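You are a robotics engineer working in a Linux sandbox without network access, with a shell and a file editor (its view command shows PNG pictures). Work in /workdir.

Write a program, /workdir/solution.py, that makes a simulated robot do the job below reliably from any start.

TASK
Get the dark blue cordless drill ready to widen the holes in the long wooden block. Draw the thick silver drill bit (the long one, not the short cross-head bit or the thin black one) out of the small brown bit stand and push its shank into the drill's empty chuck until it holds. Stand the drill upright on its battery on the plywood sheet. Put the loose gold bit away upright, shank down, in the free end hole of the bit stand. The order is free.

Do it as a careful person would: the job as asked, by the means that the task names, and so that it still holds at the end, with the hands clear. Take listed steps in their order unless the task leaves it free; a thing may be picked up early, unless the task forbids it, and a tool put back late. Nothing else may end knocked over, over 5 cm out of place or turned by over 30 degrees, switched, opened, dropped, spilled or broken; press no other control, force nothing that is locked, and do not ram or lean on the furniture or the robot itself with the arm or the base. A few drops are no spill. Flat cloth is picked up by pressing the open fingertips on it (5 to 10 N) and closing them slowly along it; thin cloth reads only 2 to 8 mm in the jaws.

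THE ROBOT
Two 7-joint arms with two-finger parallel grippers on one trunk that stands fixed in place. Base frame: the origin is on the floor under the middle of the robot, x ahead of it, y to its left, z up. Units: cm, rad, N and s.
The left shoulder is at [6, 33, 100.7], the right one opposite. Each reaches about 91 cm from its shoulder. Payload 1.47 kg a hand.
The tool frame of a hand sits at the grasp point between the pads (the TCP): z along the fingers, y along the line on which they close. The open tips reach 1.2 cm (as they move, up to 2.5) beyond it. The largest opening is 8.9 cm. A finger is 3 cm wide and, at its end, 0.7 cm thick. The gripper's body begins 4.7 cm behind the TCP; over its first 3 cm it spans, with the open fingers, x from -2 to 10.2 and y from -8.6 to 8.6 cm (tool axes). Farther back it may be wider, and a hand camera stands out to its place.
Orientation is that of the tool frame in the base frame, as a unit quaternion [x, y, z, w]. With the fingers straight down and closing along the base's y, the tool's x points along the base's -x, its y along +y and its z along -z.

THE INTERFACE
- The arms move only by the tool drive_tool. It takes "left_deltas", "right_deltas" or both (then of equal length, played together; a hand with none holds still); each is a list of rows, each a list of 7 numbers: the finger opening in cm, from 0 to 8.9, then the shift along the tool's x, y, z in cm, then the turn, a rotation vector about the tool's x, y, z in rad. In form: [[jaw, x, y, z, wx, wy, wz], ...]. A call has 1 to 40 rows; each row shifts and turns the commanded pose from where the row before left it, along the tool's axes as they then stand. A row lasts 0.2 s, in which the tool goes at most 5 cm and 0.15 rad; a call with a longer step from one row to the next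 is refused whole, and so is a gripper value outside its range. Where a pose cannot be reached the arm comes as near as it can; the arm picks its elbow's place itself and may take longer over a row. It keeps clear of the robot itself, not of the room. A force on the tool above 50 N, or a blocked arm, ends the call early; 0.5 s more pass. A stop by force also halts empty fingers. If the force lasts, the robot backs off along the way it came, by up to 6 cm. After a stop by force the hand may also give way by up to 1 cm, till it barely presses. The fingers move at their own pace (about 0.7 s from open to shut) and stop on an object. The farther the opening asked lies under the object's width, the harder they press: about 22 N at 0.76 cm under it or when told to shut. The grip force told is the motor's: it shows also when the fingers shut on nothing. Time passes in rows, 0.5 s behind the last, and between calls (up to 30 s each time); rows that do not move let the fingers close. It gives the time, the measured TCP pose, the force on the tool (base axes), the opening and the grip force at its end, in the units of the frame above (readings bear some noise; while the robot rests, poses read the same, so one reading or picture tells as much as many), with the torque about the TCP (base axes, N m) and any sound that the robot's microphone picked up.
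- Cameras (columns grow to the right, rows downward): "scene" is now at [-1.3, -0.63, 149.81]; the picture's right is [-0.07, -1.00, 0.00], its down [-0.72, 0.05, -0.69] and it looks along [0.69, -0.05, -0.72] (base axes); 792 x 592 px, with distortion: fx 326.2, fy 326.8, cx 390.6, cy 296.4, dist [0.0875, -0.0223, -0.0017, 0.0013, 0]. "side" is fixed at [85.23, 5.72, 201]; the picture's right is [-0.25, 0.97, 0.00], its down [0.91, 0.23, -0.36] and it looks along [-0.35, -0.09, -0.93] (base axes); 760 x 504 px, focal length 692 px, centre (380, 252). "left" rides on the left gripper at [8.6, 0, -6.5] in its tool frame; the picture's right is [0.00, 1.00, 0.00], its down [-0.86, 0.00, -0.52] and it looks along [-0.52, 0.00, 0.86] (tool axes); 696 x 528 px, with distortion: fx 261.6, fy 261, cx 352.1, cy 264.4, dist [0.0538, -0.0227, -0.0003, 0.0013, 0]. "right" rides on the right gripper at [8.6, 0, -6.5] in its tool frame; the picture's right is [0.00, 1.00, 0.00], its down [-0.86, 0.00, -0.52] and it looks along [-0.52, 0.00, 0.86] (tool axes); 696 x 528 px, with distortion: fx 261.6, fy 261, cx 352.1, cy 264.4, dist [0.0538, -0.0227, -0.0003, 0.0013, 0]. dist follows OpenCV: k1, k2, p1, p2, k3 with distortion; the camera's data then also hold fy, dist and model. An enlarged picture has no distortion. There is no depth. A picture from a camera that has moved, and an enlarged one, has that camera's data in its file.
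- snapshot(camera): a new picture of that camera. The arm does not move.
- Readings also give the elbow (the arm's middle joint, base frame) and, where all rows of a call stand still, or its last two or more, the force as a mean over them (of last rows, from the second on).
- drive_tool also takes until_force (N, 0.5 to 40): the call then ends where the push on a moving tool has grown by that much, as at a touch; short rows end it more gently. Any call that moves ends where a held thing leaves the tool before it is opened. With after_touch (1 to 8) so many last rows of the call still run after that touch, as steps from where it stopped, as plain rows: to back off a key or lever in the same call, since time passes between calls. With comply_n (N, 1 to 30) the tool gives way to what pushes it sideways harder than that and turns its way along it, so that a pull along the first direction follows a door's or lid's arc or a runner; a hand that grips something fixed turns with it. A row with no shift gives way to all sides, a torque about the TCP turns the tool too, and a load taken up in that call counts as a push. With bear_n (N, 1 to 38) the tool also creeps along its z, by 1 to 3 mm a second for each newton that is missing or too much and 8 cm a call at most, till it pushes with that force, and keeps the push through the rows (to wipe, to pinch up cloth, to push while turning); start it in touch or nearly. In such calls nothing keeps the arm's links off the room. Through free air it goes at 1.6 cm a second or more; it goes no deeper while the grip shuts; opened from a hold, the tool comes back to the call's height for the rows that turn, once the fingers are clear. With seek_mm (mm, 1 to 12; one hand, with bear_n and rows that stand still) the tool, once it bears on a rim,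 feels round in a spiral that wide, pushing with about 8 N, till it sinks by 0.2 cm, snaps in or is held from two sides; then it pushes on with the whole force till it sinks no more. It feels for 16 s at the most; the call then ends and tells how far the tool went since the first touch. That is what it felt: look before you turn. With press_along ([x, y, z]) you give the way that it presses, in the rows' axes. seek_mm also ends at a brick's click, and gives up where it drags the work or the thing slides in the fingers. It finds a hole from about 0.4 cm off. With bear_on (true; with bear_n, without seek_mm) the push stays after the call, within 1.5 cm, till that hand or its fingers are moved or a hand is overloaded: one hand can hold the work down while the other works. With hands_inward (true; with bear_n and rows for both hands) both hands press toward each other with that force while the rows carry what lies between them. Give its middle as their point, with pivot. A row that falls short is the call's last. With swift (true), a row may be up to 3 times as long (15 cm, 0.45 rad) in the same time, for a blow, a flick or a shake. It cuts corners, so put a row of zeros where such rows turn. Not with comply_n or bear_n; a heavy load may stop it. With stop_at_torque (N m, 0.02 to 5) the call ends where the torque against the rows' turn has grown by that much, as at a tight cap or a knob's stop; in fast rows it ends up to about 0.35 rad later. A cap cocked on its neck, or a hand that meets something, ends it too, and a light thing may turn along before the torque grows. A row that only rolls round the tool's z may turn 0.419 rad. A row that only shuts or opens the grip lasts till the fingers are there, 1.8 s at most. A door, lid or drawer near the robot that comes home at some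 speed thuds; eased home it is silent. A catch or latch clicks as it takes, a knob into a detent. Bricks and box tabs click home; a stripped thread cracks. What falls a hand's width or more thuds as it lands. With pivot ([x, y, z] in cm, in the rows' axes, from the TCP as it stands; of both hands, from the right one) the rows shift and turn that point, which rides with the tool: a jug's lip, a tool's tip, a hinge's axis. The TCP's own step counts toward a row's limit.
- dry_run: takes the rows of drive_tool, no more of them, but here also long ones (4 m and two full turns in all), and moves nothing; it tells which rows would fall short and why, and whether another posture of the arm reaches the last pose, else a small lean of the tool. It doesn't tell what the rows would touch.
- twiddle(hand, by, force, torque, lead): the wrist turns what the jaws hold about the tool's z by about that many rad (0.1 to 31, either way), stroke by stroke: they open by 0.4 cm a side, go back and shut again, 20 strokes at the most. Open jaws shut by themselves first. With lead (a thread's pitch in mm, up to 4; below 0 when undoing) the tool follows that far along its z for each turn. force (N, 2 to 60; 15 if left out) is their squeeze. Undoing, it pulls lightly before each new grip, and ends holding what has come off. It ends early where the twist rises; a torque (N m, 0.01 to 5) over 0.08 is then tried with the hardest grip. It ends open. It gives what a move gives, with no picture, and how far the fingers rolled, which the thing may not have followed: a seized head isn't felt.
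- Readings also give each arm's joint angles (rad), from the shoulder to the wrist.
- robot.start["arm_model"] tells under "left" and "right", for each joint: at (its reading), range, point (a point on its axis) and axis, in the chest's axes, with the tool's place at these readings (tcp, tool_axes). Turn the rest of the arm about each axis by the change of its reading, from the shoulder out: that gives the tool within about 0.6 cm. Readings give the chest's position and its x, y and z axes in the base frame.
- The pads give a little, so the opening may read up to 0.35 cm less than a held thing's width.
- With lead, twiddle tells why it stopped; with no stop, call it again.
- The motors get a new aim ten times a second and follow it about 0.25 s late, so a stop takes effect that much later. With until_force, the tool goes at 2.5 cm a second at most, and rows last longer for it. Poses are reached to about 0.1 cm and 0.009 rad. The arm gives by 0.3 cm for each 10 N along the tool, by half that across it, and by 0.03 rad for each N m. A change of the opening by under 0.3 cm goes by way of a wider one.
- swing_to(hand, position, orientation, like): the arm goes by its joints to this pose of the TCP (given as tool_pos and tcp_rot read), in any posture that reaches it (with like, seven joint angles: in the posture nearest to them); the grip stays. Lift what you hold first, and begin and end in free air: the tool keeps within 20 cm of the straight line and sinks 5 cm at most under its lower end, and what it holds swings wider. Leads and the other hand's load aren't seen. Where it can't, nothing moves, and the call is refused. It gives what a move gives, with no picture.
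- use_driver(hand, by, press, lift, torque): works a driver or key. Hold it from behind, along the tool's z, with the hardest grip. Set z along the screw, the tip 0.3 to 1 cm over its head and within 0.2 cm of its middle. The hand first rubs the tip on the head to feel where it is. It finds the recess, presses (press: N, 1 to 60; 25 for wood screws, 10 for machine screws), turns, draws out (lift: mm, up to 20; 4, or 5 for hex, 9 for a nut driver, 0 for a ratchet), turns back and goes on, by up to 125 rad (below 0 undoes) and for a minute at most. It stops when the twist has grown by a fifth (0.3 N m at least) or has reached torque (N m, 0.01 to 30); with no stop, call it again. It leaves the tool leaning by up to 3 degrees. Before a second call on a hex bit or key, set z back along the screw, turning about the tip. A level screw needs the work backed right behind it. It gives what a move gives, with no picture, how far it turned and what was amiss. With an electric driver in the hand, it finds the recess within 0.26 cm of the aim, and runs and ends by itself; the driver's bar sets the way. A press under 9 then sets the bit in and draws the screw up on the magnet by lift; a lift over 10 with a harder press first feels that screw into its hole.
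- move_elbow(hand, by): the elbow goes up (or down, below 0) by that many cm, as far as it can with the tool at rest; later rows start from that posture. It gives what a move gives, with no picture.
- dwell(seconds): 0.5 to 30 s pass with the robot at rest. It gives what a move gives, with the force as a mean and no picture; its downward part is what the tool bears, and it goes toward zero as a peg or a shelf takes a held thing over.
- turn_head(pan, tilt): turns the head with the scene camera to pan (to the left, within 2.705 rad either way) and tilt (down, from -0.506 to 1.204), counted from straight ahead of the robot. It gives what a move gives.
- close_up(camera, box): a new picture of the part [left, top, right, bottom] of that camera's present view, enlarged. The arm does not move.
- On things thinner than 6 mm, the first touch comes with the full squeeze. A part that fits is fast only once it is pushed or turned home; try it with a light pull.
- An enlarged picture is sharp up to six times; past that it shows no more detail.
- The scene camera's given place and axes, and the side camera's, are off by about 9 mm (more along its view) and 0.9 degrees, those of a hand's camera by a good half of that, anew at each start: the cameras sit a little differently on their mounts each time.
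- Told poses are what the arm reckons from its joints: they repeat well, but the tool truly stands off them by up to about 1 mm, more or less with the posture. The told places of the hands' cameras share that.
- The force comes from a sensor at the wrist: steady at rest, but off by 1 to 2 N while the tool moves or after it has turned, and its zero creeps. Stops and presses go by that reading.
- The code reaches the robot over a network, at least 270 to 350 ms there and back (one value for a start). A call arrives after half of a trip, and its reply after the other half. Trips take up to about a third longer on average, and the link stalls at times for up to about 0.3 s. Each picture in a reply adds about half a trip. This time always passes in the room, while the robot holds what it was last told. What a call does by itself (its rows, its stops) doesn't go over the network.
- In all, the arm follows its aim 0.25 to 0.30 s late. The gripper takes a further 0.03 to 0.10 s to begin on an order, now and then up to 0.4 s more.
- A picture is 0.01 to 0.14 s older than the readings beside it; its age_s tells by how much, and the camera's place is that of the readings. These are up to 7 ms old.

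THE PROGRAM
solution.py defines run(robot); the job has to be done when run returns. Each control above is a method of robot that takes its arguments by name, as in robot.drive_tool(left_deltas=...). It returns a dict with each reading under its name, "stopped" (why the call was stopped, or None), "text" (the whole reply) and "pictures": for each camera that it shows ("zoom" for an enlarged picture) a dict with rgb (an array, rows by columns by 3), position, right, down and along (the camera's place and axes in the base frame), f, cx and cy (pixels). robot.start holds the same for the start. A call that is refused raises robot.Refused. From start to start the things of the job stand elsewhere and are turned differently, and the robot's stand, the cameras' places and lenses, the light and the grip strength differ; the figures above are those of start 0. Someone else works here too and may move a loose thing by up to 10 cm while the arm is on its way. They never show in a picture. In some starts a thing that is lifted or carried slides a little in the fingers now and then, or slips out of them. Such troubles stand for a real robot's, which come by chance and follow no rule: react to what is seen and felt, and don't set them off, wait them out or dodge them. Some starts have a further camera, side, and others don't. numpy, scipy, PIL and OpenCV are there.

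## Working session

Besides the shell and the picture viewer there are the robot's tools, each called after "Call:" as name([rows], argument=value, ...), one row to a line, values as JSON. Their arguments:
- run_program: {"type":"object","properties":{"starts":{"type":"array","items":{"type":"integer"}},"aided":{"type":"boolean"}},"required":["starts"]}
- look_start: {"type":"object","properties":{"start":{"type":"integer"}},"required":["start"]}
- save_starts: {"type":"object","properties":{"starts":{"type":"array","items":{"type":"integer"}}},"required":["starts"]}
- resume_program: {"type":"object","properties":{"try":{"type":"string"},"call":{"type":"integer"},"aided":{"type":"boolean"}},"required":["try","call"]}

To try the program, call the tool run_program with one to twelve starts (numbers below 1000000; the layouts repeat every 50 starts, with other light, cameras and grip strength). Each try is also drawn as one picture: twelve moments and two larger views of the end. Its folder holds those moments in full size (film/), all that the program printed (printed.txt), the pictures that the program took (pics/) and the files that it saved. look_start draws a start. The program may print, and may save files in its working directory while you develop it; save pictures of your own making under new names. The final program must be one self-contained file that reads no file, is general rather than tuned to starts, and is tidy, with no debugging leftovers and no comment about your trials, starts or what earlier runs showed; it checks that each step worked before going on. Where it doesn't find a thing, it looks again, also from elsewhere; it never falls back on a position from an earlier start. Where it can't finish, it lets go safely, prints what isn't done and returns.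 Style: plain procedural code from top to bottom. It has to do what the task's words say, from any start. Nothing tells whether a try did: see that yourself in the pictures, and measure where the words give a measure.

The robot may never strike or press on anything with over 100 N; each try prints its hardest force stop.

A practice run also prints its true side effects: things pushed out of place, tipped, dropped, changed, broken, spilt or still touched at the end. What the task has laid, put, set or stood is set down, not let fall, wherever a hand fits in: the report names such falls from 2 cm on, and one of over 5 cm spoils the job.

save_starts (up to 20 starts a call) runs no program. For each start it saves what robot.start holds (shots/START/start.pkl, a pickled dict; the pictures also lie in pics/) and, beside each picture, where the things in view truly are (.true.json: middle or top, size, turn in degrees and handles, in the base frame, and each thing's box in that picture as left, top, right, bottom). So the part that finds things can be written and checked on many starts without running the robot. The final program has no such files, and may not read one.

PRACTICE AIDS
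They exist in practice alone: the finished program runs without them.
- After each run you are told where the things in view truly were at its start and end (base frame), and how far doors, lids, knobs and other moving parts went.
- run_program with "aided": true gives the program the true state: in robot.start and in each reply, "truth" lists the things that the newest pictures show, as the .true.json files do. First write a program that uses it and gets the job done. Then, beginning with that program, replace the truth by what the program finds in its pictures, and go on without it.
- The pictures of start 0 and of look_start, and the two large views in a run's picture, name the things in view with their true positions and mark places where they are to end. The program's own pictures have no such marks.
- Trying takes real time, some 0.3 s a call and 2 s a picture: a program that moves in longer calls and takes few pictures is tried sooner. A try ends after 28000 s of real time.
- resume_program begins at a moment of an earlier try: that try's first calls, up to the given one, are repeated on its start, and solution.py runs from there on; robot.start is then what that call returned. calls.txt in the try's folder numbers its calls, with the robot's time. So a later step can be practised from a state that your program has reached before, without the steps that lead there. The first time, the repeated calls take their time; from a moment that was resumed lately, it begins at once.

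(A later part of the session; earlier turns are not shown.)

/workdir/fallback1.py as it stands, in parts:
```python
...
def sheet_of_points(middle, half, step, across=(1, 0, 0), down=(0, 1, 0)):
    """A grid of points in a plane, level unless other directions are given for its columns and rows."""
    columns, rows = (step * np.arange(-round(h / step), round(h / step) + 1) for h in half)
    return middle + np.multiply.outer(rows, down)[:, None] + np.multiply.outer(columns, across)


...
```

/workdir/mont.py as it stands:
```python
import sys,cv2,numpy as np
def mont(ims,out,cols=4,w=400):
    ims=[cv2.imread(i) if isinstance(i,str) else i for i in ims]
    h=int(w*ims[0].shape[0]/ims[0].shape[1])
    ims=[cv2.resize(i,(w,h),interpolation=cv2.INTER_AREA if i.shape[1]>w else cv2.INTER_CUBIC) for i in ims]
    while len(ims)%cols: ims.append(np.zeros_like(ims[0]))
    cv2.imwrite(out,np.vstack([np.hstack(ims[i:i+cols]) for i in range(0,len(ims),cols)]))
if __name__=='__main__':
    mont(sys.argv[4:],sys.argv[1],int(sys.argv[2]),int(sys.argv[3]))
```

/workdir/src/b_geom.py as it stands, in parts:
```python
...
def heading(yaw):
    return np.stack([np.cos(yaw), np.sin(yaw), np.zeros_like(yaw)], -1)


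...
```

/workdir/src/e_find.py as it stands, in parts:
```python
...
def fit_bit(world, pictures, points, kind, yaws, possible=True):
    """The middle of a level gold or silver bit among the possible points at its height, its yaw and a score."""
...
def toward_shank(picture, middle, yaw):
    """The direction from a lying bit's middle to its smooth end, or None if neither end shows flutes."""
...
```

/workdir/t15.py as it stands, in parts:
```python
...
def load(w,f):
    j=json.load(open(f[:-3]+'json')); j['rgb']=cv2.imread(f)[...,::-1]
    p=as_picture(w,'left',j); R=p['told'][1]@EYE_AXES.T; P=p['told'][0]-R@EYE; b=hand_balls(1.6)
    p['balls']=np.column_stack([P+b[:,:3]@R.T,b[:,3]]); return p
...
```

```bash
cd /workdir && cat src/c_see.py src/d_cal.py src/e_find.py
```

```text
# ---------------------------------------------------------------- pictures

def as_picture(world, camera, shown):
    lens = np.array([[shown['f'], 0, shown['cx'] - 0.5], [0, shown.get('fy', shown['f']), shown['cy'] - 0.5], [0, 0, 1]])
    axes = Rotation.from_matrix(np.column_stack([shown['right'], shown['down'], shown['along']])).as_matrix()
    balls = [arm_balls(world['model'][hand], joints_now(world, hand), world['read'][hand + '_opening']) for hand in world['model']]
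    picture = {'camera': camera, 'rgb': np.asarray(shown['rgb'], np.uint8), 'told': (np.array(shown['position'], float), axes),
               'lens': lens, 'dist': np.array(shown.get('dist', np.zeros(5)), float),
               'balls': np.vstack([np.column_stack([centres[0], radii]) for centres, radii in balls])}
    if camera != 'scene':  # keep the tool's place in step with its camera's
        world['offset'][camera] = shown['position'] - axes @ EYE_AXES.T @ EYE - world['read'][camera + '_tool_pos']
    return remount(picture, world['mount'][camera])


def remount(picture, error):
    """Correct the told camera pose by the shift and turn of its mount."""
    place, axes = picture['told']
    picture['place'], picture['axes'] = place + axes @ error[:3], axes @ turn(error[3:], 1)
    return picture


def project(picture, points):
    local = (points - picture['place']) @ picture['axes']
    depth = np.maximum(local[..., 2], 0.4 * np.hypot(local[..., 0], local[..., 1]) + 1e-6)
    x, y = local[..., 0] / depth, local[..., 1] / depth
    (k1, k2, p1, p2, k3), lens, square = picture['dist'], picture['lens'], x * x + y * y
    swell = 1 + square * (k1 + square * (k2 + square * k3)) + 2 * (p1 * y + p2 * x)
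    swell = np.where(square < 4, swell, 1)
    return np.stack([lens[0, 0] * (x * swell + p2 * square) + lens[0, 2], lens[1, 1] * (y * swell + p1 * square) + lens[1, 2]], -1)


def sights(picture, pixels):
    """Lines of sight in the camera's axes."""
    flat = cv2.undistortPoints(np.array(pixels, float).reshape(-1, 1, 2), picture['lens'], picture['dist'])[:, 0]
    return unit(np.column_stack([flat, np.ones(len(flat))]))


def snap(world, camera, point=None, radius=0):
    """A new picture, enlarged round a point if one is given."""
    if point is None:
        world['whole'][camera] = as_picture(world, camera, world['robot'].snapshot(camera=camera)['pictures'][camera])
        return world['whole'][camera]
    view = dict(world['whole'][camera])
    if camera != 'scene':
        place, tool = pose_now(world, camera)
        view['place'], view['axes'] = place + tool @ EYE, tool @ EYE_AXES
    size = np.array(view['rgb'].shape[1::-1])
    corners = project(view, point + radius * np.vstack([view['axes'].T[:2], -view['axes'].T[:2]]))
    half = np.clip((np.ptp(corners, axis=0) / size).max(), 1 / 6, 1) * size / 2
    middle = np.clip(corners.mean(0), half, size - half)
    box = np.r_[middle - half, middle + half].round().astype(int).tolist()
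    return as_picture(world, camera, world['robot'].close_up(camera=camera, box=box)['pictures']['zoom'])


def eye_pose(target, yaw, pitch, roll, distance):
    """The tool pose from which the hand's camera sees a target just clear of the fingers (angles in degrees)."""
    tool = pointing(*np.radians([yaw, pitch, roll]))
    return target - tool @ (EYE + distance * unit([-0.3, 0, 0.95])), tool


def sheet_of_points(middle, half, step, across=(1, 0, 0), down=(0, 1, 0)):
    """A grid of points in a plane, level unless other directions are given for its columns and rows."""
    columns, rows = (step * np.arange(-round(h / step), round(h / step) + 1) for h in half)
    return middle + np.multiply.outer(rows, down)[:, None] + np.multiply.outer(columns, across)


def colours(picture, points, unhidden=False):
    """The colours seen at a grid of points; NaN outside the picture and, if asked, where the robot hides them."""
    rgb = picture['rgb'].astype(np.float32)
    if unhidden:
        rows, columns = np.mgrid[2:rgb.shape[0]:4, 2:rgb.shape[1]:4]
        offsets, radii = (picture['balls'][:, :3] - picture['place']) @ picture['axes'], np.maximum(picture['balls'][:, 3] + 0.3, 1.2)
        reach = np.sqrt(np.maximum((offsets ** 2).sum(1) - radii ** 2, 0))
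        in_front = (reach > 2) & (reach < np.linalg.norm(points - picture['place'], axis=-1).max())
        hit = ((sights(picture, np.dstack([columns, rows])) @ offsets.T > reach) & in_front).any(1)
        rgb[cv2.resize(hit.reshape(rows.shape).astype(np.uint8), rgb.shape[1::-1]) > 0] = np.nan
    return cv2.remap(rgb, project(picture, points).astype(np.float32), None, cv2.INTER_LINEAR, borderValue=(np.nan,) * 3)


def look_from(world, target, yaw, dip, distance, radius):
    """An enlarged picture by the left hand, looking as nearly as it can toward yaw and down by dip degrees."""
    wanted = pointing(yaw, np.radians(dip))[:, 2]
    options = []
    for angles in itertools.product(range(0, 360, 15), range(0, 91, 15), (0, 90, 180, 270)):
        place, tool = eye_pose(target, *angles, distance)
        options.append((100 * (1 - unit(target - place - tool @ EYE) @ wanted), [(place, tool)], None))
    reach(world, 'left', options, world['read']['left_opening'])
    rest(world, 'left', 1)
    return snap(world, 'left', target, radius)


# ---------------------------------------------------------------- camera mounts

def landmarks(picture, height):
    """Lines of sight and descriptors of features, found in the picture as it would look from above."""
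    points = sheet_of_points(np.array([60, 5, height]), (45, 75), 0.15)
    grey = colours(picture, points, True).mean(2)
    usable = cv2.erode(np.isfinite(grey).astype(np.uint8), np.ones((15, 15)))
    grey = np.log(np.nan_to_num(grey, nan=100) + 30)
    grey = np.clip(128 + 400 * (grey - cv2.GaussianBlur(grey, None, 15)), 0, 255).astype(np.uint8)
    spots, looks = cv2.SIFT_create(2500).detectAndCompute(grey, usable)
    places = points[0, 0] + 0.15 * np.array([(spot.pt[0] - 0.25, spot.pt[1] - 0.25, 0) for spot in spots])
    return unit(places - picture['place']) @ picture['axes'], looks


def meeting(first, first_sights, second, second_sights):
    """Where pairs of lines of sight meet, and by what angle they miss each other."""
    a, b, base = first_sights @ first['axes'].T, second_sights @ second['axes'].T, second['place'] - first['place']
    normal = np.cross(a, b)
    size = np.linalg.norm(normal, axis=1)
    far_a, far_b = (np.sum(np.cross(base, v) * normal, 1) / size ** 2 for v in (b, a))
    return first['place'] + a * far_a[:, None], normal @ base / size / np.hypot(far_a, far_b)


def calibrate(world, pictures):
    """Find how the cameras sit on their mounts, and the desk's height, from features seen in several pictures."""
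    marks = [landmarks(picture, world['desk'] + PLYWOOD_THICK) for picture in pictures]
    pairs = []
    for i, j in itertools.combinations(range(len(pictures)), 2):
        found = cv2.BFMatcher().knnMatch(marks[i][1], marks[j][1], k=2)
        found = np.array([(m.queryIdx, m.trainIdx) for m, n in found if m.distance < 0.75 * n.distance], int).reshape(-1, 2)
        a, b = marks[i][0][found[:, 0]], marks[j][0][found[:, 1]]
        points, miss = meeting(pictures[i], a, pictures[j], b)
        sound = (abs(miss) < 0.05) & (points[:, 2] > -20) & (points[:, 2] < 110)
        pairs.append((pictures[i], a[sound], pictures[j], b[sound]))

    def misses(errors):
        world['mount'].update(left=errors[:6], scene=errors[6:])
        for picture in pictures:
            remount(picture, world['mount'][picture['camera']])
        return np.concatenate([meeting(*pair)[1] for pair in pairs])

    errors = np.zeros(12)
    for slack in (0.01, 0.003, 0.001):
        errors = least_squares(misses, errors, loss='cauchy', f_scale=slack, x_scale=np.tile([1, 1, 1, 0.02, 0.02, 0.02], 2)).x
    heights = np.concatenate([meeting(*pair)[0][:, 2] for pair in pairs])[abs(misses(errors)) < 0.002]
    common = max(np.arange(60, 90, 0.1), key=lambda level: np.sum(abs(heights - level) < 0.3))
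    world['desk'] = np.median(heights[abs(heights - common) < 0.4]) - PLYWOOD_THICK


# ---------------------------------------------------------------- finding things

def ramp(value, zero, one):
    return np.clip((value - zero) / (one - zero), 0, 1)


def tint(rgb):
    """Lightness, redness and yellowness as logarithms."""
    red, green, blue = np.moveaxis(np.log(rgb + 8), -1, 0)
    return np.stack([(red + green + blue) / 3, red - green, green - blue], -1)


def desk_tint(world, pictures):
    """The grey of the desk as one camera sees it; all colours are judged against it."""
    points = sheet_of_points(np.array([65, 15, world['desk']]), (25, 45), 0.5)
    seen = np.vstack([tint(colours(picture, points, True)).reshape(-1, 3) for picture in pictures])
    seen = seen[seen[:, 0] > np.nanpercentile(seen[:, 0], 90) - 0.5]
    return np.median(seen[seen[:, 2] < np.percentile(seen[:, 2], 15) + 0.06], 0)


def shade(world, picture, points, kind, unhidden=True):
    """How much each point looks like a kind of surface, from 0 to 1."""
    light, red, yellow = np.moveaxis(tint(colours(picture, points, unhidden)) - world['grey'][picture['camera']], -1, 0)
    return {'dark': ramp(light, -0.4, -0.9),
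            'black': ramp(light, -0.9, -1.4),
            'red': ramp(red, 0.5, 0.8),
            'desk': ramp(abs(yellow), 0.2, 0.1) * ramp(light, -0.7, -0.4),
            'pale wood': ramp(yellow, 0.05, 0.11) * ramp(light, -0.6, -0.35),
            'brown': ramp(red, 0.09, 0.15) * ramp(light, -1.0, -0.7),
            'orange': ramp(red, 0.12, 0.25) * ramp(yellow, 0.3, 0.55) * ramp(light, -1.4, -1.0),
            'gold': ramp(red, 0.03, 0.1) * ramp(yellow, 0.22, 0.38),
            'silver': ramp(abs(yellow), 0.25, 0.15) * ramp(light, -1.3, -0.9),
            'violet': ramp(yellow, -0.25, -0.36)}[kind]


def agreed(world, pictures, points, kind, power=2):
    """The shade of points over all pictures that show them; only what truly lies at the points agrees."""
    shades = np.array([shade(world, picture, points, kind) for picture in pictures])
    return (np.nansum(shades, 0) / np.maximum(np.isfinite(shades).sum(0), len(pictures) / 3)) ** power


def patch(u, v, half_length, half_width, rim=0):
    """Weights that average over a rectangle, less the average over a rim round it."""
    step = np.hypot(u[0, 1] - u[0, 0], v[0, 1] - v[0, 0])
    beyond = np.maximum(abs(u) - half_length, abs(v) - half_width)
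    inner = ramp(beyond, step / 2, -step / 2)
    outer = ramp(beyond - rim, step / 2, -step / 2) - inner
    return inner / inner.sum() - outer / max(outer.sum(), 1e-9)


def hoop(u, v, radius, width):
    """Weights that average along a circle."""
    weights = np.exp(-0.5 * ((np.hypot(u, v) - radius) / width) ** 2)
    return weights / weights.sum()


def best_fit(points, layers, size, yaws):
    """Place, yaw and score of the best fit of a pattern; a layer is a map and a function that gives its weights."""
    step = np.linalg.norm(points[0, 1] - points[0, 0])
    near = sheet_of_points(np.zeros(3), (size, size), step)
    best = (None, None, -np.inf)
    for yaw in yaws:
        u, v = near @ heading(yaw), near @ heading(yaw + np.pi / 2)
        score = sum(cv2.filter2D(np.float32(layer), -1, weights(u, v), borderType=cv2.BORDER_CONSTANT) for layer, weights in layers)
        if score.max() > best[2]:
            best = (points.reshape(-1, 3)[score.argmax()], yaw, score.max())
    return best


def work_area(world, height, step):
    return sheet_of_points(np.array([62, 0, world['desk'] + height]), (38, 66), step)


def find_fixtures(world, pictures):
    """Note the wooden block and the clamp as obstacles, and the spots with room to set the drill or a bit down."""
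    points = work_area(world, BLOCK_HEIGHT, 0.4)
    holes = (agreed(world, pictures, points, 'dark'), lambda u, v: hoop(abs(u) - 7.6, v, 0, 0.4) - hoop(abs(u) - 7.6, v, 1.8, 0.4))
    wood = (agreed(world, pictures, points, 'pale wood'), lambda u, v: patch(u, v, 17, 4))
    top, yaw, score = best_fit(points, [holes, wood], 18, np.radians(np.arange(0, 180, 3)))
    print('block', top, np.degrees(yaw), score)
    if score < 1.15:
        raise Trouble('the wooden block is not in sight')
    world['boxes']['block'] = (top, np.array([19.6, 5.7]), yaw)
    points = work_area(world, 6, 0.4)
    clamp = (agreed(world, pictures, points, 'violet'), lambda u, v: patch(u, v, 5, 1))
    top, yaw, score = best_fit(points, [clamp], 6, np.radians(np.arange(0, 180, 10)))
    print('clamp', top, np.degrees(yaw), score)
    if score > 0.1:
        world['boxes']['clamp'] = (top + 3 * UP, np.array([9, 2.5]), yaw)
    points = work_area(world, PLYWOOD_THICK, 1)
    sheet = np.uint8(ndimage.binary_opening(agreed(world, pictures, points, 'pale wood') > 0.3, iterations=8))
    sheet = cv2.fillConvexPoly(sheet, cv2.convexHull(cv2.findNonZero(sheet)), 1) if sheet.any() else sheet
    roomy = (ndimage.distance_transform_edt(np.pad(sheet, 1))[1:-1, 1:-1] > 23) & (room_gap(world, points[..., None, :] + 7 * UP, np.zeros(1)) > 9.9)
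    print('ply', roomy.sum(), points[roomy].min(0), points[roomy].max(0))
    if not roomy.any():
        raise Trouble('the plywood sheet is not in sight')
    world['spots'], world['plywood'] = points[roomy], KDTree(points[sheet > 0, :2])
    points = work_area(world, 0, 1)
    bare = np.vstack([points[ndimage.binary_erosion(agreed(world, pictures, points, 'desk') > 0.4, iterations=9)], world['spots']])
    world['bare'] = bare[bare[:, 0] < max(62, bare[:, 0].min() + 3)]


def surface_under(world, points):
    """The height of the desk, the plywood, the block or the bit stand under points."""
    height = world['desk'] + PLYWOOD_THICK * (world['plywood'].query(points[..., :2])[0] < 0.8)
    for top, half, yaw in (world['boxes'][name] for name in ('block', 'stand') if name in world['boxes']):
        height = np.where((abs((points - top) @ turn(UP, yaw))[..., :2] < half).all(-1), top[2], height)
    return height


def find_ring(world, pictures, near, doubt):
    """The exact middle of the drill's orange ring, or None."""
    points = sheet_of_points(near, (doubt + 4, doubt + 4), 0.04)
    orange = np.nansum([shade(world, picture, points, 'orange', False) for picture in pictures], 0) / len(pictures)
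    place, _, score = best_fit(points, [(orange, lambda u, v: hoop(u, v, RING_RADIUS, 0.1) - hoop(u, v, 3.4, 0.2))], 4, [0.0])
    print('ring', place, score)
    return place if score > 0.035 and np.linalg.norm(place - near) < doubt else None


def find_drill(world, pictures):
    """The middle of the upright drill's orange ring and the yaw of its chuck, or None."""
    fits = []
    for base in (0, PLYWOOD_THICK):
        points = work_area(world, base + RING_HEIGHT, 0.4)
        ring = (agreed(world, pictures, points, 'orange', 1), lambda u, v: 2 * (hoop(u, v, RING_RADIUS, 0.25) - hoop(u, v, 4, 0.4)))
        body = (agreed(world, pictures, points - 3 * UP, 'dark'), lambda u, v: patch(u, v, 1.5, 1.5) / 2)
        handle = (agreed(world, pictures, points - 16 * UP, 'dark'), lambda u, v: patch(u, v, 1, 1) / 2)
        battery = (agreed(world, pictures, points - 22.6 * UP, 'dark'), lambda u, v: patch(u - 2, v, 6, 3.5, 1))
        chuck = (agreed(world, pictures, points + CHUCK_RISE * UP, 'dark'), lambda u, v: patch(u - 4.2, v, 1.6, 1.3, 1) / 2)
        fits.append(best_fit(points, [ring, body, handle, battery, chuck], 10.5, np.radians(np.arange(0, 360, 4))))
    place, yaw, score = max(fits, key=lambda fit: fit[2])
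    print('drill', place, np.degrees(yaw), score)
    ring = find_ring(world, pictures, np.r_[place[:2], surface_under(world, place) + RING_HEIGHT], 2)
    return (ring, yaw) if score > 1.3 and ring is not None else None


def fit_stand(world, pictures, points, yaws):
    """The middle of the stand's top among level points at its height and the yaw of its row of holes, or None."""
    top = (agreed(world, pictures, points, 'brown'), lambda u, v: patch(u, v, 7, 3, 1.2))
    place, yaw, score = best_fit(points, [top], 9.5, yaws)
    print('stand', place, np.degrees(yaw), score)
    return (place, yaw) if score > 0.45 else None


def find_stand(world, pictures):
    return fit_stand(world, pictures, work_area(world, STAND_HEIGHT, 0.4), np.radians(np.arange(0, 180, 6)))


def stand_has_moved(world, picture):
    middle, yaw = world['stand']
    top = sheet_of_points(middle, (6.6, 2.6), 0.2, heading(yaw), heading(yaw + np.pi / 2))
    print('stand moved?', np.mean(shade(world, picture, top, 'brown') < 0.2), np.mean(np.isnan(shade(world, picture, top, 'brown'))))
    return np.mean(shade(world, picture, top, 'brown') < 0.2) > 0.25


def read_stand(world, pictures, middle, yaw):
    """For each slot, how much it looks empty, like the thin black bit and like the red-banded cross-head bit."""
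    side, above = pictures[0], pictures[-1]
    looks = []
    for along in SLOTS:
        hole = middle + along * heading(yaw)
        column = sheet_of_points(hole + 3.5 * UP, (0.6, 3), 0.05, heading(yaw), UP)
        empty = shade(world, above, sheet_of_points(hole, (0.25, 0.25), 0.05), 'black', False)
        black, red = (np.nan_to_num(shade(world, side, column, kind, False)) for kind in ('black', 'red'))
        looks.append([np.nan_to_num(empty).mean(), black.max(1).mean(), 8 * red.mean()])
    print('slots', np.array(looks).T)
    return np.array(looks)


def gold_stands_in(world, picture, hole, yaw):
    """Whether golden flutes rise over a hole of the stand."""
    flutes = sheet_of_points(hole + 3.8 * UP, (0.7, 2.8), 0.05, heading(yaw), UP)
    print('gold in', np.nan_to_num(shade(world, picture, flutes, 'gold', False)).max(1).mean())
    return np.nan_to_num(shade(world, picture, flutes, 'gold', False)).max(1).mean() > 0.8


def find_hole(picture, points, radius):
    """The middle of a round dark opening in a sheet of points, or None."""
    step = np.linalg.norm(points[0, 1] - points[0, 0])
    light = cv2.GaussianBlur(np.log(np.nan_to_num(colours(picture, points).mean(2)) + 2), None, 0.025 / step)
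    ways = heading(np.radians(np.arange(0, 360, 15)))[:, :2] / step
    outside, inside = (np.array([ndimage.shift(light, (radius + side) * way, order=1, mode='nearest') for way in ways])
                       for side in (0.05, -0.05))
    score = np.sqrt(np.maximum(outside - inside, 0)).mean(0)
    print('hole', score.max(), points.reshape(-1, 3)[score.argmax()])
    return points.reshape(-1, 3)[score.argmax()] if score.max() > 0.7 else None


def locate_hole(pictures, points, radius):
    """Where the lines of sight to an opening cross, or None if they do not."""
    seen = [(find_hole(picture, points, radius), picture['place']) for picture in pictures]
    seen = np.array([(point, unit(point - eye)) for point, eye in seen if point is not None])
    if len(seen) < 2:
        return None
    across = np.eye(3) - seen[:, 1, :, None] * seen[:, 1, None]
    place = np.linalg.lstsq(across.sum(0), apply(across, seen[:, 0]).sum(0), rcond=None)[0]
    print('hole', place, np.linalg.norm(apply(across, place - seen[:, 0]), axis=1))
    return place if np.linalg.norm(apply(across, place - seen[:, 0]), axis=1).max() < 0.15 else None


def bit_maps(world, pictures, points, kind):
    """For each picture, how much level points stand out like a gold or silver bit's body, and like its flutes."""
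    step = np.linalg.norm((points[0, 1] - points[0, 0])[:2])
    maps = []
    for picture in pictures:
        rgb, metal = np.nan_to_num(colours(picture, points)), shade(world, picture, points, kind)
        excess = tint(rgb) - tint(np.float32(cv2.medianBlur(np.uint8(rgb), 2 * int(1.5 / step) + 1)))
        odd = np.where(np.isnan(metal), np.nan, ramp(np.linalg.norm(excess * [1, 2, 2], axis=-1), 0.05, 0.25))
        if kind == 'gold':
            maps.append([odd, metal * ramp(excess[..., 2], 0.03, 0.18)])
        else:
            maps.append([odd * metal, metal * ramp(cv2.cornerMinEigenVal(excess[..., 0], int(0.8 / step)) / step ** 2, 0, 0.06)])
    return np.array(maps)


def fit_bit(world, pictures, points, kind, yaws, possible=True):
    """The middle of a level gold or silver bit among the possible points at its height, its yaw and a score."""
    maps = bit_maps(world, pictures, points, kind)
    body, flutes = possible * np.nansum(maps, 0) / np.maximum(np.isfinite(maps).sum(0), len(pictures) / 2) / 2
    whole = lambda u, v: patch(u, v, 4.7, 0.3) - patch(u, abs(v) - 1, 4.7, 0.25) / 2 - patch(abs(u) - 5.6, v, 0.5, 0.3) / 2
    found = best_fit(points, [(body, whole), (flutes, lambda u, v: patch(u + 1.5, v, 3.2, 0.3, 0.6))], 6.5, yaws)
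    print('bit', found[0], np.degrees(found[1]), found[2])
    return found


def fit_standing_bit(world, pictures, feet, kind, possible):
    """The foot of an upright bit among the possible points of a surface, None for its yaw, and a score."""
    column = np.mean([bit_maps(world, pictures, feet + height * UP, kind)[:, 1] for height in (3.8, 4.8, 5.8, 6.8, 8.4)], 0)
    score = possible * cv2.blur((np.nansum(np.sqrt(column), 0) / np.maximum(np.isfinite(column).sum(0), 2.3)) ** 2, (3, 3))
    print('standing', feet.reshape(-1, 3)[score.argmax()], score.max())
    return feet.reshape(-1, 3)[score.argmax()], None, score.max()


def find_loose_bit(world, pictures, kind):
    """The middle and yaw of a lying bit, or the foot of a standing one with None for its yaw; None if there is neither."""
    ground = sheet_of_points(np.array([62, 10, 0]), (30, 65), 0.18)
    surface, fits = surface_under(world, ground), []
    for height in np.unique(surface):
        beyond = 0.18 * ndimage.distance_transform_edt(surface != height)
        part = ndimage.find_objects(np.uint8(beyond < 7))[0]
        points, possible = ground[part] + height * UP, beyond[part] < 4
        for decoy in world['decoys']:
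            possible &= np.linalg.norm(points - decoy, axis=-1) > 3
        fits.append(fit_bit(world, pictures, points + 0.35 * UP, kind, np.radians(np.arange(0, 360, 5)), possible))
        free = (beyond[part] < 1) & (room_gap(world, points[..., None, :] + 3 * UP, np.ones(1), [0, 'stand']) > 0)
        fits.append(fit_standing_bit(world, pictures, points, kind, possible & free))
    place, yaw, score = max(fits, key=lambda fit: fit[2])
    if score > 0.45:
        return place, yaw
    world['decoys'] = []
    return None


def toward_shank(picture, middle, yaw):
    """The direction from a lying bit's middle to its smooth end, or None if neither end shows flutes."""
    ways = (heading(yaw), -heading(yaw))
    ends = [tint(colours(picture, sheet_of_points(middle + 3.2 * way, (1, 0.2), 0.05, way, np.cross(UP, way)))) for way in ways]
    ripples = [np.nan_to_num(end.std(1), nan=1).mean() for end in ends]
    print('ends', np.array(ripples))
    return ways[np.argmin(ripples)] if max(ripples) > 0.05 else None


def find_held_bit(pictures, poses, end, way):
    """The shank's end and direction (tool axes) of the bit in the fingers, from what differs between two pictures."""
    if np.isnan(colours(pictures[-1], (poses[-1][0] + poses[-1][1] @ end)[None, None], True)).any():
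        print('held bit hidden')
        return None
    flat = sheet_of_points(np.array([end[0], end[2], 0]), (7, 7), 0.04)
    changes = []
    for place, tool in poses:
        first, second = (tint(cv2.blur(colours(picture, place + flat[..., [0, 2, 1]] @ tool.T), (3, 3))) for picture in pictures)
        changes.append(ramp(np.linalg.norm((first - second) * [1, 2, 2], axis=-1), 0.06, 0.16))
    moving = np.nan_to_num(np.min(changes, 0)) * ((abs(flat[..., 0]) > 1.6) | (flat[..., 1] > FINGER_END))
    shank = lambda u, v: patch(u + 2, v, 2, 0.33) - patch(u + 1.5, abs(v) - 0.7, 1.5, 0.33) - patch(u - 0.6, v, 0.6, 0.33) / 3
    place, yaw, score = best_fit(flat, [(moving, shank)], 4.2, yaw_of(way[[0, 2]]) + np.radians(np.arange(-45, 46)))
    way, sight = heading(yaw)[[0, 2, 1]], unit(poses[0][0] - pictures[0]['place']) @ poses[0][1]
    rim = 0.33 * abs(sight @ way) / max(abs(sight[1]), 0.2)
    print('held', place[[0, 2, 1]] - rim * way, np.degrees(yaw), score, sight)
    return (place[[0, 2, 1]] - rim * way, way) if score > 0.6 and abs(sight[1]) > 0.3 else None
```

```bash
cd /workdir && cat src/dbg.py src/wrap.py mk.sh final.py x13.py x14.py r15.sh t15.py lt.sh ed.py; ls runs | tail -30
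```

```text
# ---- development wrapper
import pickle, time, sys
np.set_printoptions(precision=2, suppress=True, linewidth=170)
class Spy:
    def __init__(s, r): s.r=r; s.start=r.start; s.Refused=r.Refused; s.n=0; s.last=r.start; s.log=[]
    def __getattr__(s, name):
        f=getattr(s.r,name)
        def g(**k):
            st=[]; fr=sys._getframe(1)
            while fr and fr.f_code.co_name not in('run','real_run'): st.append(fr.f_code.co_name); fr=fr.f_back
            try: r=f(**k)
            except s.Refused as e:
                print('   # REFUSED',name,e); raise
            s.n+=1
            for t in r.get('truth',[]):
                if t['name'] not in SEEN: SEEN.add(t['name']); print('   SEEN',*[v for k,v in t.items() if k in('name','centre','size','yaw','foot_top_z')])
            h=k.get('hand') or ('left' if 'left_deltas' in k else 'right' if 'right_deltas' in k else None)
            if 't' in r: s.last=r
            s.log.append((s.n,name,{a:b for a,b in r.items() if a!='pictures'}))
            if h and 't' in r:
                ex={a[-11:]:b for a,b in r.items() if a not in s.start and 'joints allow' not in a and 'stopped' not in a and ('mean' not in a or h in a)}
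                print('   #',s.n,'<'.join(st[:4]),h[0],'t',r['t'],r[h+'_tool_pos'],'F',r[h+'_contact_force'],'op',r[h+'_opening'],r[h+'_finger_force'],'q',np.array(r[h+'_joint angles']).round(1),(r['stopped'] or '').replace('the force on the tool changed by as much as was asked','TOUCH').split('; the comm')[0][8:],ex or '')
            elif name in('snapshot','close_up'): print('   #',s.n,name,k)
            return r
        return g
def T(world,n):
    return [t for t in world['read']['truth'] if n in t['name']][0]
def tell(world,*names):
    for t in world['read'].get('truth',[]):
        if any(n in t['name'] for n in names): print('   T',*[v for k,v in t.items() if k in('name','centre','yaw','tilt','foot_top_z','now','axis')])
def rel(w,tag):
    try: t=T(w,'cordless'); P,R=pose_now(w,'left'); c=T(w,'chuck')
    except (IndexError,KeyError): return
    print('REL',tag,R.T@(np.array(c['pivot'])-P),'dz',round(t['centre'][2]-P[2],2),'yaw',round(np.degrees(wrap(np.radians(t['yaw'])-yaw_of(R[:,2])))),t['yaw'],'tilt',t['tilt'],'roll',c['now'],'op',w['read']['left_opening'],force_now(w,'left'))
KEPT=[0]; SEEN=set()
def keep(name,w,*args):
    KEPT[0]+=1
    pickle.dump(({k:({a:b for a,b in v.items() if a!='pictures'} if k=='read' else v) for k,v in w.items() if k not in('robot','whole')},args),open(f'k{KEPT[0]:02d}_{name}.pkl','wb'))
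def revive(robot,path,jaw=None):
    w,args=pickle.load(open('/workdir/runs/'+path,'rb')); w['robot']=Spy(robot); w['whole']={}
    if jaw is not None: w['jaw']['left']=jaw
    rest(w,'left',1); snap(w,'scene'); snap(w,'left')
    return w,args
r_=np.radians

def inhand(w,tag,kind='gold'):
    snap(w,'left'); rest(w,'left',1); P,R=pose_now(w,'left')
    try: t=T(w,kind)
    except IndexError: print('IN',tag,'unseen'); return
    print('IN',tag,'t',w['read']['t'],'z %.1f'%P[2],R.T@(np.array(t['centre'])-P),t['centre'],t['tilt'],t['foot_top_z'],'op',w['read']['left_opening'])

real_run=run
def run(robot):
    import contextlib, traceback
    with open('log.txt','w',buffering=1) as f, contextlib.redirect_stdout(f):
        try: real_run(robot)
        except Exception: traceback.print_exc(file=f); print('CRASH',file=sys.stderr)
cat src/[a-z]_*.py src/dbg.py $1 src/wrap.py > solution.py
import glob,re
src=''.join(open(f).read() for f in sorted(glob.glob('src/[a-z]_*.py')))
out=[l for l in src.splitlines() if not (re.match(r"\s*(print\(|rel\(|keep\(|robot = Spy)",l) and not re.search('Trouble in|Not done',l))]
text=re.sub(r'\n{4,}','\n\n\n','\n'.join(out)+'\n')
text=re.sub(r'(?<!\n)\n\n(# -----)',r'\n\n\n\1',text)
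open('solution.py','w').write(text); compile(text,'solution.py','exec')
print(len(text.splitlines()),'lines; longest',max(map(len,text.splitlines())))
_carry=carry_bit; DONE=set()
def carry_bit(world,options,ignore):
    key=bool(ignore)
    if key not in DONE:
        DONE.add(key)
        rng=np.random.default_rng(int(abs(world['robot'].start['left_tool_pos'][0])*100)+key)
        global glide
        g=glide
        def half(world,hand,path,*a,**k):
            P=between(pose_now(world,hand),path[0],1.5,0.12); f=rng.uniform(0,1)
            g(world,hand,[P[int(f*len(P))]],*a,**k)
            set_jaw(world,'left',1.2); set_jaw(world,'left',0); rest(world,'left',5); snap(world,'scene'); rest(world,'left',1)
            print('Trouble DROP %.2f'%f,[(t['centre'],t['yaw'],t['tilt']) for t in world['read']['truth'] if ('silver' if key else 'gold') in t['name']])
            return True
        glide=half
        try: return _carry(world,options,ignore)
        finally: glide=g
    return _carry(world,options,ignore)
import glob
def stand_up(w):
    (place, tool), end = pose_now(w, 'left'), w['held'][0]
    shift_by(w,'left',(75.8-(place+tool@end)[2])*UP,1.5)
    shift_by(w,'left',-2*UP,0.06,until_force=2)
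    set_jaw(w,'left',1.6)
def run(robot):
    w,a=revive(robot,sorted(glob.glob('/workdir/runs/037_start31/*lying.pkl'))[0].split('runs/')[1],0)
    w['held']=(np.array([-6.35,0,2.15]),np.array([-1.,0,0]))
    raise_bit(w)
    for k in range(26):
        if holds(w,'left'):
            P,R=pose_now(w,'left'); R=pointing(r_(-100),0)
            glide(w,'left',[(np.array([52,18,94.]),R)],1.5)
            if holds(w,'left'):
                snap(w,'left'); rest(w,'left',1); t=T(w,'gold'); P,R=pose_now(w,'left')
                print('IN   before set-down',R.T@(np.array(t['centre'])-P),t['tilt'])
                w['held']=(R.T@(np.array(t['centre'])-4.75*UP-P),w['held'][1])
                stand_up(w)
            else: print('IN LOST on way back')
        set_jaw(w,'left',1.6); shift_by(w,'left',5*UP)
        snap(w,'scene'); rest(w,'left',1); t=T(w,'gold')
        print('IN   now',t['centre'],t['tilt'])
        if t['tilt']>10:
            try: pick_up_bit(w,'gold',np.array(t['centre']))
            except Trouble as e: print('IN',e)
            continue
        deep=(0.5,2.15)[k%2]; R=pointing(r_(-100),0); c=np.array(t['centre'])
        g=c+2.5*UP-deep*R[:,2]
        glide(w,'left',[(g+5*UP,R),(g,R)],1.5)
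        set_jaw(w,'left',0); w['held']=(np.array([-7.25,0,deep]),np.array([-1.,0,0]))
        glide(w,'left',[(g+12*UP,R),(np.array([60,28,94.]),R),(np.array([50,25,94.]),R)],1.5)
        print('IN trial',k,'deep' if deep<1 else 'shallow','held' if holds(w,'left') else 'LOST',pose_now(w,'left')[0])
(python3 t15.py 037_start30:gold:-1 037_start31:gold:-1 037_start32:gold:-1 036_start17:gold:-2,-1 036_start26:gold:-2,-1 036_start2:gold:-2,-1  > o1.txt 2>&1 & python3 t15.py 036_start27:gold:3  034_start23:gold:3 037_start30:silver:3 037_start32:silver:1,3 037_start29:silver:1,3,6 > o2.txt 2>&1; wait; cat o1.txt o2.txt | sed 's/  */ /g')
exec(open('off.py').read())
import builtins,os
said=[]
def print(*a,**k): said.append(a)
def load(w,f):
    j=json.load(open(f[:-3]+'json')); j['rgb']=cv2.imread(f)[...,::-1]
    p=as_picture(w,'left',j); R=p['told'][1]@EYE_AXES.T; P=p['told'][0]-R@EYE; b=hand_balls(1.6)
    p['balls']=np.column_stack([P+b[:,:3]@R.T,b[:,3]]); return p
def triples(d):
    fs=sorted(glob.glob(f'runs/{d}/pics/*.png'),key=lambda f:int(os.path.basename(f).split('_')[0]))
    wide=[f for f in fs if 'zoom' in f and json.load(open(f[:-3]+'json'))['f']<300]
    return [wide[i:i+3] for i in range(0,len(wide),3)]
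if __name__=='__main__':
  for spec in sys.argv[1:]:
    d,kind,idx=spec.split(':')
    w,a=pickle.load(open(sorted(glob.glob(f'runs/{d}/*lying.pkl'))[0],'rb')); w['decoys']=[]
    Ts=triples(d)
    for i in eval(idx+','):
        pics=[load(w,f) for f in Ts[i]]; said.clear(); t=time.time(); find_loose_bit(w,pics,kind)
        builtins.print(d,kind,i,*[f"{s[0][0]}{s[1].round(1)}{s[-1]:.2f}" for s in sorted(said,key=lambda s:-s[-1])[:3]+[max((s for s in said if s[0]!="bit"),key=lambda s:s[-1])]],'%.0fs'%(time.time()-t),flush=True)
for d in "$@"; do echo -n "== $d: "; grep "^pinch\|^direct\|^raise\|^drag\|^Trouble\|^Not done\|Error\|REFUSED\|^carry\|^held\|^peck\|^push\|^seated\|^gold in\|left the tool\|thud" $d/log.txt | sed -E 's/^peck.*/p/; s/^   # ([0-9]+ [a-z_<]+).*(left the tool|thud).*/\1 \2/; s/([0-9]\.[0-9]{2})[0-9]+/\1/g; s/  +/ /g; s/ # REFUSED.*/REF/; s/^(held.*\] [0-9.]+ [-0-9.]+) .*/\1/' | cut -c1-130 | tr '\n' ';' ; echo; done
import re
def sub(f,a,b):
    s=open(f).read(); assert s.count(a)==1,(f,a,s.count(a)); open(f,'w').write(s.replace(a,b))
def fn(f,name,new):
    s=open(f).read(); m=re.search(r'^def '+name+r'\(.*?(?=^\n\n(?:def |# ---)|\Z)',s,re.S|re.M); assert m,name
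    open(f,'w').write(s[:m.start()]+new.strip('\n')+'\n'+s[m.end():])
A,B,C,D,E,G=('src/'+n+'.py' for n in ('a_head','b_geom','c_see','d_cal','e_find','g_steps'))
033_start13
033_start14
033_start16
033_start17
033_start18
033_start19
033_start22
033_start4
033_start6
033_start8
034_start17
034_start18
034_start21
034_start23
034_start25
034_start26
034_start27
034_start28
035_start26
036_start15
036_start17
036_start2
036_start26
036_start27
036_start33
037_start29
037_start30
037_start31
037_start32
038_start31
```

```bash
cd /workdir && cat off.py && cat t16.py && ls runs/03[3-7]*/*lying.pkl | wc -l && cat > t17.py <<'EOF'
exec(open('off.py').read())
import builtins,os
def print(*a,**k): pass
for f in sorted(glob.glob(sys.argv[1])):
    w,(pic,middle,yaw)=pickle.load(open(f,'rb'))
    out=[]
    for kind in ('gold','silver'):
        pts=sheet_of_points(middle,(8,8),0.06)
        r=[fit_bit(w,[pic],pts,kind,yaw+d+np.radians(np.arange(-6,6.1,1.5))) for d in (0,np.pi)]
        b=max(r,key=lambda x:x[2]); way=toward_shank(pic,b[0],b[1])
        out.append(f"{kind} {r[0][2]:.2f} {r[1][2]:.2f} off {np.linalg.norm(b[0]-middle):.1f} way {'None' if way is None else round(way@heading(b[1]))}")
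    builtins.print(f[5:-10],middle.round(1),*out,flush=True)
EOF
(python3 t17.py 'runs/03[346]*/*lying.pkl' > o1.txt 2>&1 & python3 t17.py 'runs/037*/*lying.pkl' > o2.txt 2>&1; wait; cat o1.txt o2.txt)
```

```text
import glob,json,pickle,time,sys
for f in sorted(glob.glob('src/[a-z]_*.py')): exec(compile(open(f).read(),f,'exec'))
np.set_printoptions(precision=2,suppress=True,linewidth=190)
r_=np.radians
from mont import mont
class Fake:
    def __init__(s,n): s.start=pickle.load(open(f'shots/{n}/start.pkl','rb'))
def truth(s):
    th={}
    for f in glob.glob(f'shots/{s%50}/pics/*.true.json'):
        for t in json.load(open(f))['things']: th[t['name']]=t
    return th
__name__='x'; exec(open('t15.py').read())
ims=[]
for d,c in (('037_start30',(45.4,6.6,79.7)),('037_start31',(52.8,8.8,79.7)),('037_start32',(42.7,13.9,78.7)),('036_start26',(67,2.5,80.7))):
    w,a=pickle.load(open(sorted(glob.glob(f'runs/{d}/*lying.pkl'))[0],'rb'))
    for f in triples(d)[-1]:
        p=load(w,f); u=project(p,np.array(c)); im=cv2.getRectSubPix(np.ascontiguousarray(p['rgb'][...,::-1]),(130,110),tuple(map(float,u))); ims.append(im)
mont(ims,'v/a.png',3,420)
98
033_start10/k05 [59.6 14.9 75.3] gold 0.90 0.69 off 0.1 way 1 silver 0.64 0.61 off 5.2 way None
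033_start11/k05 [54.2 14.9 75.3] gold 0.88 0.68 off 0.2 way 1 silver 0.47 0.40 off 0.5 way None
033_start13/k05 [54.9 15.1 75.2] gold 0.85 0.64 off 0.3 way 1 silver 0.46 0.40 off 0.8 way None
033_start14/k05 [54.8 14.9 75.3] gold 0.91 0.70 off 0.1 way 1 silver 0.51 0.45 off 0.5 way None
033_start16/k05 [54.6 20.  75.5] gold 0.89 0.69 off 0.2 way 1 silver 0.68 0.62 off 6.1 way None
033_start17/k05 [59.6 20.2 75.4] gold 0.84 0.64 off 0.1 way 1 silver 0.52 0.46 off 0.5 way None
033_start17/k07 [64.7 21.2 75.4] gold 0.87 0.67 off 0.1 way 1 silver 0.50 0.45 off 0.6 way None
033_start17/k09 [69.7 26.3 75.4] gold 0.87 0.67 off 0.1 way 1 silver 0.51 0.46 off 0.6 way None
033_start17/k11 [ 29.6 -42.8  75.4] gold 0.29 0.29 off 2.8 way 1 silver 0.39 0.38 off 3.8 way None
033_start17/k14 [ 30.6 -15.3  76.6] gold 0.24 0.22 off 3.0 way -1 silver 0.37 0.39 off 3.3 way None
033_start17/k16 [ 29.4 -51.3  75.4] gold 0.29 0.28 off 3.2 way -1 silver 0.35 0.35 off 6.1 way -1
033_start17/k18 [ 29.4 -46.6  75.4] gold 0.27 0.27 off 3.5 way -1 silver 0.38 0.39 off 3.5 way None
033_start17/k20 [ 29.6 -42.3  75.4] gold 0.28 0.27 off 4.2 way 1 silver 0.39 0.40 off 3.7 way None
033_start17/k23 [ 29.6 -50.4  75.4] gold 0.30 0.31 off 3.2 way 1 silver 0.38 0.40 off 3.3 way None
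033_start18/k05 [54.6 10.3 75.5] gold 0.87 0.67 off 0.1 way 1 silver 0.50 0.50 off 5.1 way None
033_start18/k07 [48.8 11.7 75.5] gold 0.88 0.68 off 0.1 way 1 silver 0.48 0.44 off 0.6 way None
033_start19/k05 [54.6 15.1 75.3] gold 0.75 0.68 off 0.2 way 1 silver 0.49 0.48 off 4.0 way None
033_start22/k05 [59.6 14.8 75.5] gold 0.86 0.66 off 0.1 way 1 silver 0.44 0.38 off 0.6 way None
033_start22/k06 [56.6 20.2 75.5] gold 0.86 0.67 off 0.1 way 1 silver 0.48 0.40 off 0.6 way None
033_start22/k08 [57.6 20.3 75.5] gold 0.87 0.67 off 0.1 way 1 silver 0.44 0.43 off 0.5 way None
033_start4/k05 [59.6 14.9 75.4] gold 0.84 0.65 off 0.0 way 1 silver 0.45 0.38 off 0.6 way None
033_start6/k05 [59.8 15.1 75.4] gold 0.89 0.68 off 0.2 way 1 silver 0.48 0.41 off 0.7 way None
033_start6/k07 [69.5 13.9 75.4] gold 0.88 0.67 off 0.2 way 1 silver 0.45 0.40 off 0.7 way None
033_start8/k05 [54.8  9.9 75.2] gold 0.77 0.68 off 0.0 way 1 silver 0.49 0.42 off 0.7 way None
034_start17/k05 [59.7 20.3 75.4] gold 0.84 0.65 off 0.2 way 1 silver 0.53 0.47 off 0.7 way None
034_start17/k07 [62.5 13.6 75.4] gold 0.82 0.64 off 0.1 way 1 silver 0.58 0.56 off 7.9 way None
034_start17/k09 [68.7  8.7 75.4] gold 0.78 0.67 off 1.0 way 1 silver 0.53 0.49 off 1.1 way None
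034_start17/k10 [72.3 13.4 75.4] gold 0.87 0.68 off 0.1 way 1 silver 0.54 0.46 off 0.7 way None
034_start17/k11 [76.6 17.6 75.4] gold 0.85 0.64 off 0.0 way 1 silver 0.58 0.49 off 0.7 way None
034_start17/k12 [79.3 20.6 75.4] gold 0.87 0.70 off 0.1 way 1 silver 0.52 0.46 off 0.7 way None
034_start17/k14 [82.3 25.7 75.4] gold 0.84 0.64 off 0.1 way 1 silver 0.51 0.48 off 0.7 way None
034_start17/k16 [82.2 25.8 75.4] gold 0.84 0.64 off 0.1 way 1 silver 0.50 0.47 off 0.9 way None
034_start17/k18 [82.2 25.8 75.4] gold 0.85 0.64 off 0.2 way 1 silver 0.50 0.47 off 0.9 way None
034_start17/k20 [82.2 25.8 75.4] gold 0.85 0.64 off 0.1 way 1 silver 0.50 0.47 off 0.8 way None
034_start17/k22 [82.2 25.8 75.4] gold 0.84 0.64 off 0.1 way 1 silver 0.50 0.47 off 0.9 way None
034_start17/k24 [82.  25.8 75.4] gold 0.84 0.63 off 0.3 way 1 silver 0.50 0.47 off 0.9 way None
034_start17/k26 [82.2 25.8 75.4] gold 0.85 0.64 off 0.1 way 1 silver 0.50 0.47 off 0.9 way None
034_start17/k28 [82.2 25.8 75.4] gold 0.85 0.64 off 0.2 way 1 silver 0.50 0.48 off 1.0 way None
034_start17/k30 [82.  25.8 75.4] gold 0.85 0.64 off 0.3 way 1 silver 0.50 0.48 off 0.9 way None
034_start18/k05 [54.6 10.2 75.5] gold 0.88 0.68 off 0.1 way 1 silver 0.49 0.48 off 0.5 way None
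034_start18/k07 [50.1 12.5 75.5] gold 0.88 0.68 off 0.1 way 1 silver 0.48 0.45 off 0.7 way None
034_start18/k08 [44.2 14.  75.5] gold 0.72 0.67 off 0.1 way 1 silver 0.44 0.41 off 0.7 way -1
034_start18/k10 [44.  14.1 75.5] gold 0.72 0.67 off 0.1 way 1 silver 0.42 0.40 off 0.7 way -1
034_start21/k05 [54.8 15.  75.3] gold 0.80 0.63 off 0.1 way 1 silver 0.52 0.47 off 0.4 way None
034_start23/k05 [49.8 10.2 75.2] gold 0.83 0.71 off 0.1 way 1 silver 0.45 0.39 off 0.8 way None
034_start23/k07 [49.8 10.2 75.2] gold 0.83 0.70 off 0.2 way 1 silver 0.46 0.40 off 0.8 way None
034_start23/k09 [55.  11.8 75.2] gold 0.82 0.66 off 0.0 way 1 silver 0.41 0.37 off 0.7 way None
034_start25/k05 [54.8 19.9 75.4] gold 0.91 0.70 off 0.1 way 1 silver 0.55 0.48 off 0.5 way None
034_start25/k07 [46.3 15.6 75.4] gold 0.82 0.64 off 0.1 way 1 silver 0.53 0.46 off 0.5 way None
034_start26/k05 [54.6  9.8 75.4] gold 0.90 0.69 off 0.1 way 1 silver 0.49 0.44 off 0.5 way None
034_start26/k07 [57.5 12.2 75.4] gold 0.93 0.71 off 0.1 way 1 silver 0.47 0.42 off 0.5 way None
034_start26/k09 [57.5 12.2 75.4] gold 0.92 0.71 off 0.0 way 1 silver 0.48 0.42 off 0.6 way None
034_start26/k11 [57.3 12.  75.4] gold 0.90 0.69 off 0.0 way 1 silver 0.46 0.39 off 0.6 way None
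034_start26/k13 [57.1 12.3 75.4] gold 0.90 0.69 off 0.1 way 1 silver 0.46 0.39 off 0.6 way None
034_start26/k15 [59.3 12.  75.4] gold 0.90 0.68 off 0.1 way 1 silver 0.46 0.42 off 0.5 way None
034_start27/k05 [54.8 15.  75.3] gold 0.76 0.61 off 0.1 way 1 silver 0.56 0.53 off 3.2 way None
034_start27/k06 [51.6 20.3 75.3] gold 0.87 0.66 off 0.1 way 1 silver 0.47 0.46 off 0.5 way None
034_start28/k05 [59.5 10.  75.3] gold 0.89 0.68 off 0.1 way 1 silver 0.51 0.44 off 0.5 way None
034_start28/k07 [67.  14.  75.3] gold 0.75 0.65 off 0.1 way 1 silver 0.45 0.42 off 0.6 way -1
036_start15/k05 [59.7 14.9 75.3] gold 0.85 0.64 off 0.1 way 1 silver 0.38 0.34 off 0.6 way None
036_start15/k07 [59.8 21.2 75.3] gold 0.85 0.65 off 0.3 way 1 silver 0.51 0.44 off 0.8 way None
036_start17/k05 [59.7 20.1 75.4] gold 0.85 0.65 off 0.1 way 1 silver 0.54 0.47 off 0.5 way None
036_start2/k05 [54.6 15.2 75.2] gold 0.83 0.69 off 0.1 way 1 silver 0.51 0.54 off 5.0 way -1
036_start26/k05 [54.6  9.8 75.5] gold 0.90 0.69 off 0.1 way 1 silver 0.50 0.45 off 0.5 way None
036_start27/k05 [54.8 15.  75.2] gold 0.78 0.58 off 0.1 way 1 silver 0.57 0.52 off 3.6 way None
036_start27/k06 [51.2 21.3 75.2] gold 0.87 0.67 off 0.0 way 1 silver 0.50 0.46 off 0.6 way None
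036_start33/k05 [49.6 15.2 75.4] gold 0.89 0.68 off 0.2 way 1 silver 0.43 0.35 off 0.6 way None
036_start33/k07 [48.9 25.7 75.4] gold 0.90 0.69 off 0.2 way 1 silver 0.46 0.38 off 0.7 way None
036_start33/k09 [48.7 23.  75.4] gold 0.87 0.70 off 0.1 way 1 silver 0.42 0.34 off 0.5 way None
037_start29/k05 [52.3  2.4 75.4] gold 0.84 0.67 off 8.0 way 1 silver 0.62 0.58 off 7.5 way None
037_start29/k08 [47.8  1.4 75.4] gold 0.35 0.35 off 0.5 way 1 silver 0.48 0.50 off 0.2 way -1
037_start29/k09 [46.2  8.4 75.4] gold 0.39 0.39 off 0.1 way 1 silver 0.50 0.52 off 0.2 way -1
037_start29/k18 [54.8 10.2 75.4] gold 0.80 0.67 off 0.0 way 1 silver 0.52 0.51 off 6.9 way -1
037_start30/k05 [82.2 -3.7 75.1] gold 0.36 0.36 off 1.3 way None silver 0.58 0.56 off 3.3 way None
037_start30/k08 [66.1 -2.8 75.1] gold 0.35 0.35 off 3.0 way None silver 0.48 0.50 off 3.4 way None
037_start30/k11 [46.9 18.8 75.1] gold 0.39 0.42 off 7.2 way None silver 0.61 0.63 off 3.6 way None
037_start30/k14 [57.3 -3.7 75.1] gold 0.29 0.29 off 2.9 way None silver 0.61 0.64 off 3.3 way None
037_start30/k17 [46.  -3.9 75.1] gold 0.27 0.28 off 2.3 way -1 silver 0.46 0.40 off 2.6 way None
037_start30/k20 [ 61.5 -39.9  76.3] gold 0.15 0.15 off 7.6 way -1 silver 0.18 0.18 off 4.5 way 1
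037_start30/k23 [ 61.5 -39.9  76.3] gold 0.15 0.15 off 7.6 way -1 silver 0.19 0.19 off 4.6 way 1
037_start30/k26 [61.6 -3.3 75.1] gold 0.30 0.30 off 3.4 way 1 silver 0.48 0.49 off 4.8 way None
037_start30/k29 [ 61.5 -39.9  76.3] gold 0.15 0.15 off 7.6 way -1 silver 0.18 0.18 off 4.6 way 1
037_start30/k32 [61.6 -3.3 75.1] gold 0.30 0.30 off 3.4 way 1 silver 0.47 0.47 off 4.6 way None
037_start30/k35 [61.6 -3.3 75.1] gold 0.31 0.31 off 3.4 way 1 silver 0.45 0.46 off 3.4 way 1
037_start30/k37 [50.1  4.8 75.1] gold 0.89 0.68 off 0.2 way 1 silver 0.46 0.42 off 0.5 way None
037_start31/k07 [54.8 10.2 75.4] gold 0.88 0.67 off 0.1 way 1 silver 0.51 0.49 off 5.2 way None
037_start32/k05 [50.7 19.2 75.4] gold 0.44 0.45 off 3.0 way None silver 0.71 0.71 off 7.4 way None
037_start32/k08 [50.7 19.2 75.4] gold 0.44 0.46 off 3.1 way None silver 0.69 0.69 off 7.5 way None
037_start32/k11 [50.7 19.2 75.4] gold 0.44 0.46 off 3.0 way None silver 0.71 0.70 off 7.5 way None
037_start32/k14 [50.7 19.2 75.4] gold 0.43 0.45 off 3.1 way None silver 0.71 0.71 off 7.4 way None
037_start32/k17 [50.7 19.2 75.4] gold 0.44 0.46 off 3.1 way None silver 0.71 0.71 off 7.5 way None
037_start32/k20 [50.7 19.2 75.4] gold 0.44 0.46 off 3.2 way None silver 0.70 0.71 off 7.4 way None
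037_start32/k23 [50.3 18.8 75.4] gold 0.44 0.46 off 3.1 way None silver 0.70 0.70 off 7.4 way None
037_start32/k26 [50.7 19.2 75.4] gold 0.44 0.46 off 3.0 way None silver 0.71 0.72 off 7.4 way None
037_start32/k29 [50.3 18.8 75.4] gold 0.45 0.46 off 3.1 way None silver 0.71 0.72 off 7.4 way None
037_start32/k32 [50.8 19.4 75.4] gold 0.44 0.46 off 3.3 way None silver 0.66 0.66 off 7.6 way None
037_start32/k35 [81.8 -3.5 75.4] gold 0.35 0.35 off 1.3 way None silver 0.55 0.54 off 3.3 way None
037_start32/k37 [49.4 10.2 75.4] gold 0.85 0.72 off 0.2 way 1 silver 0.43 0.36 off 0.6 way None
```

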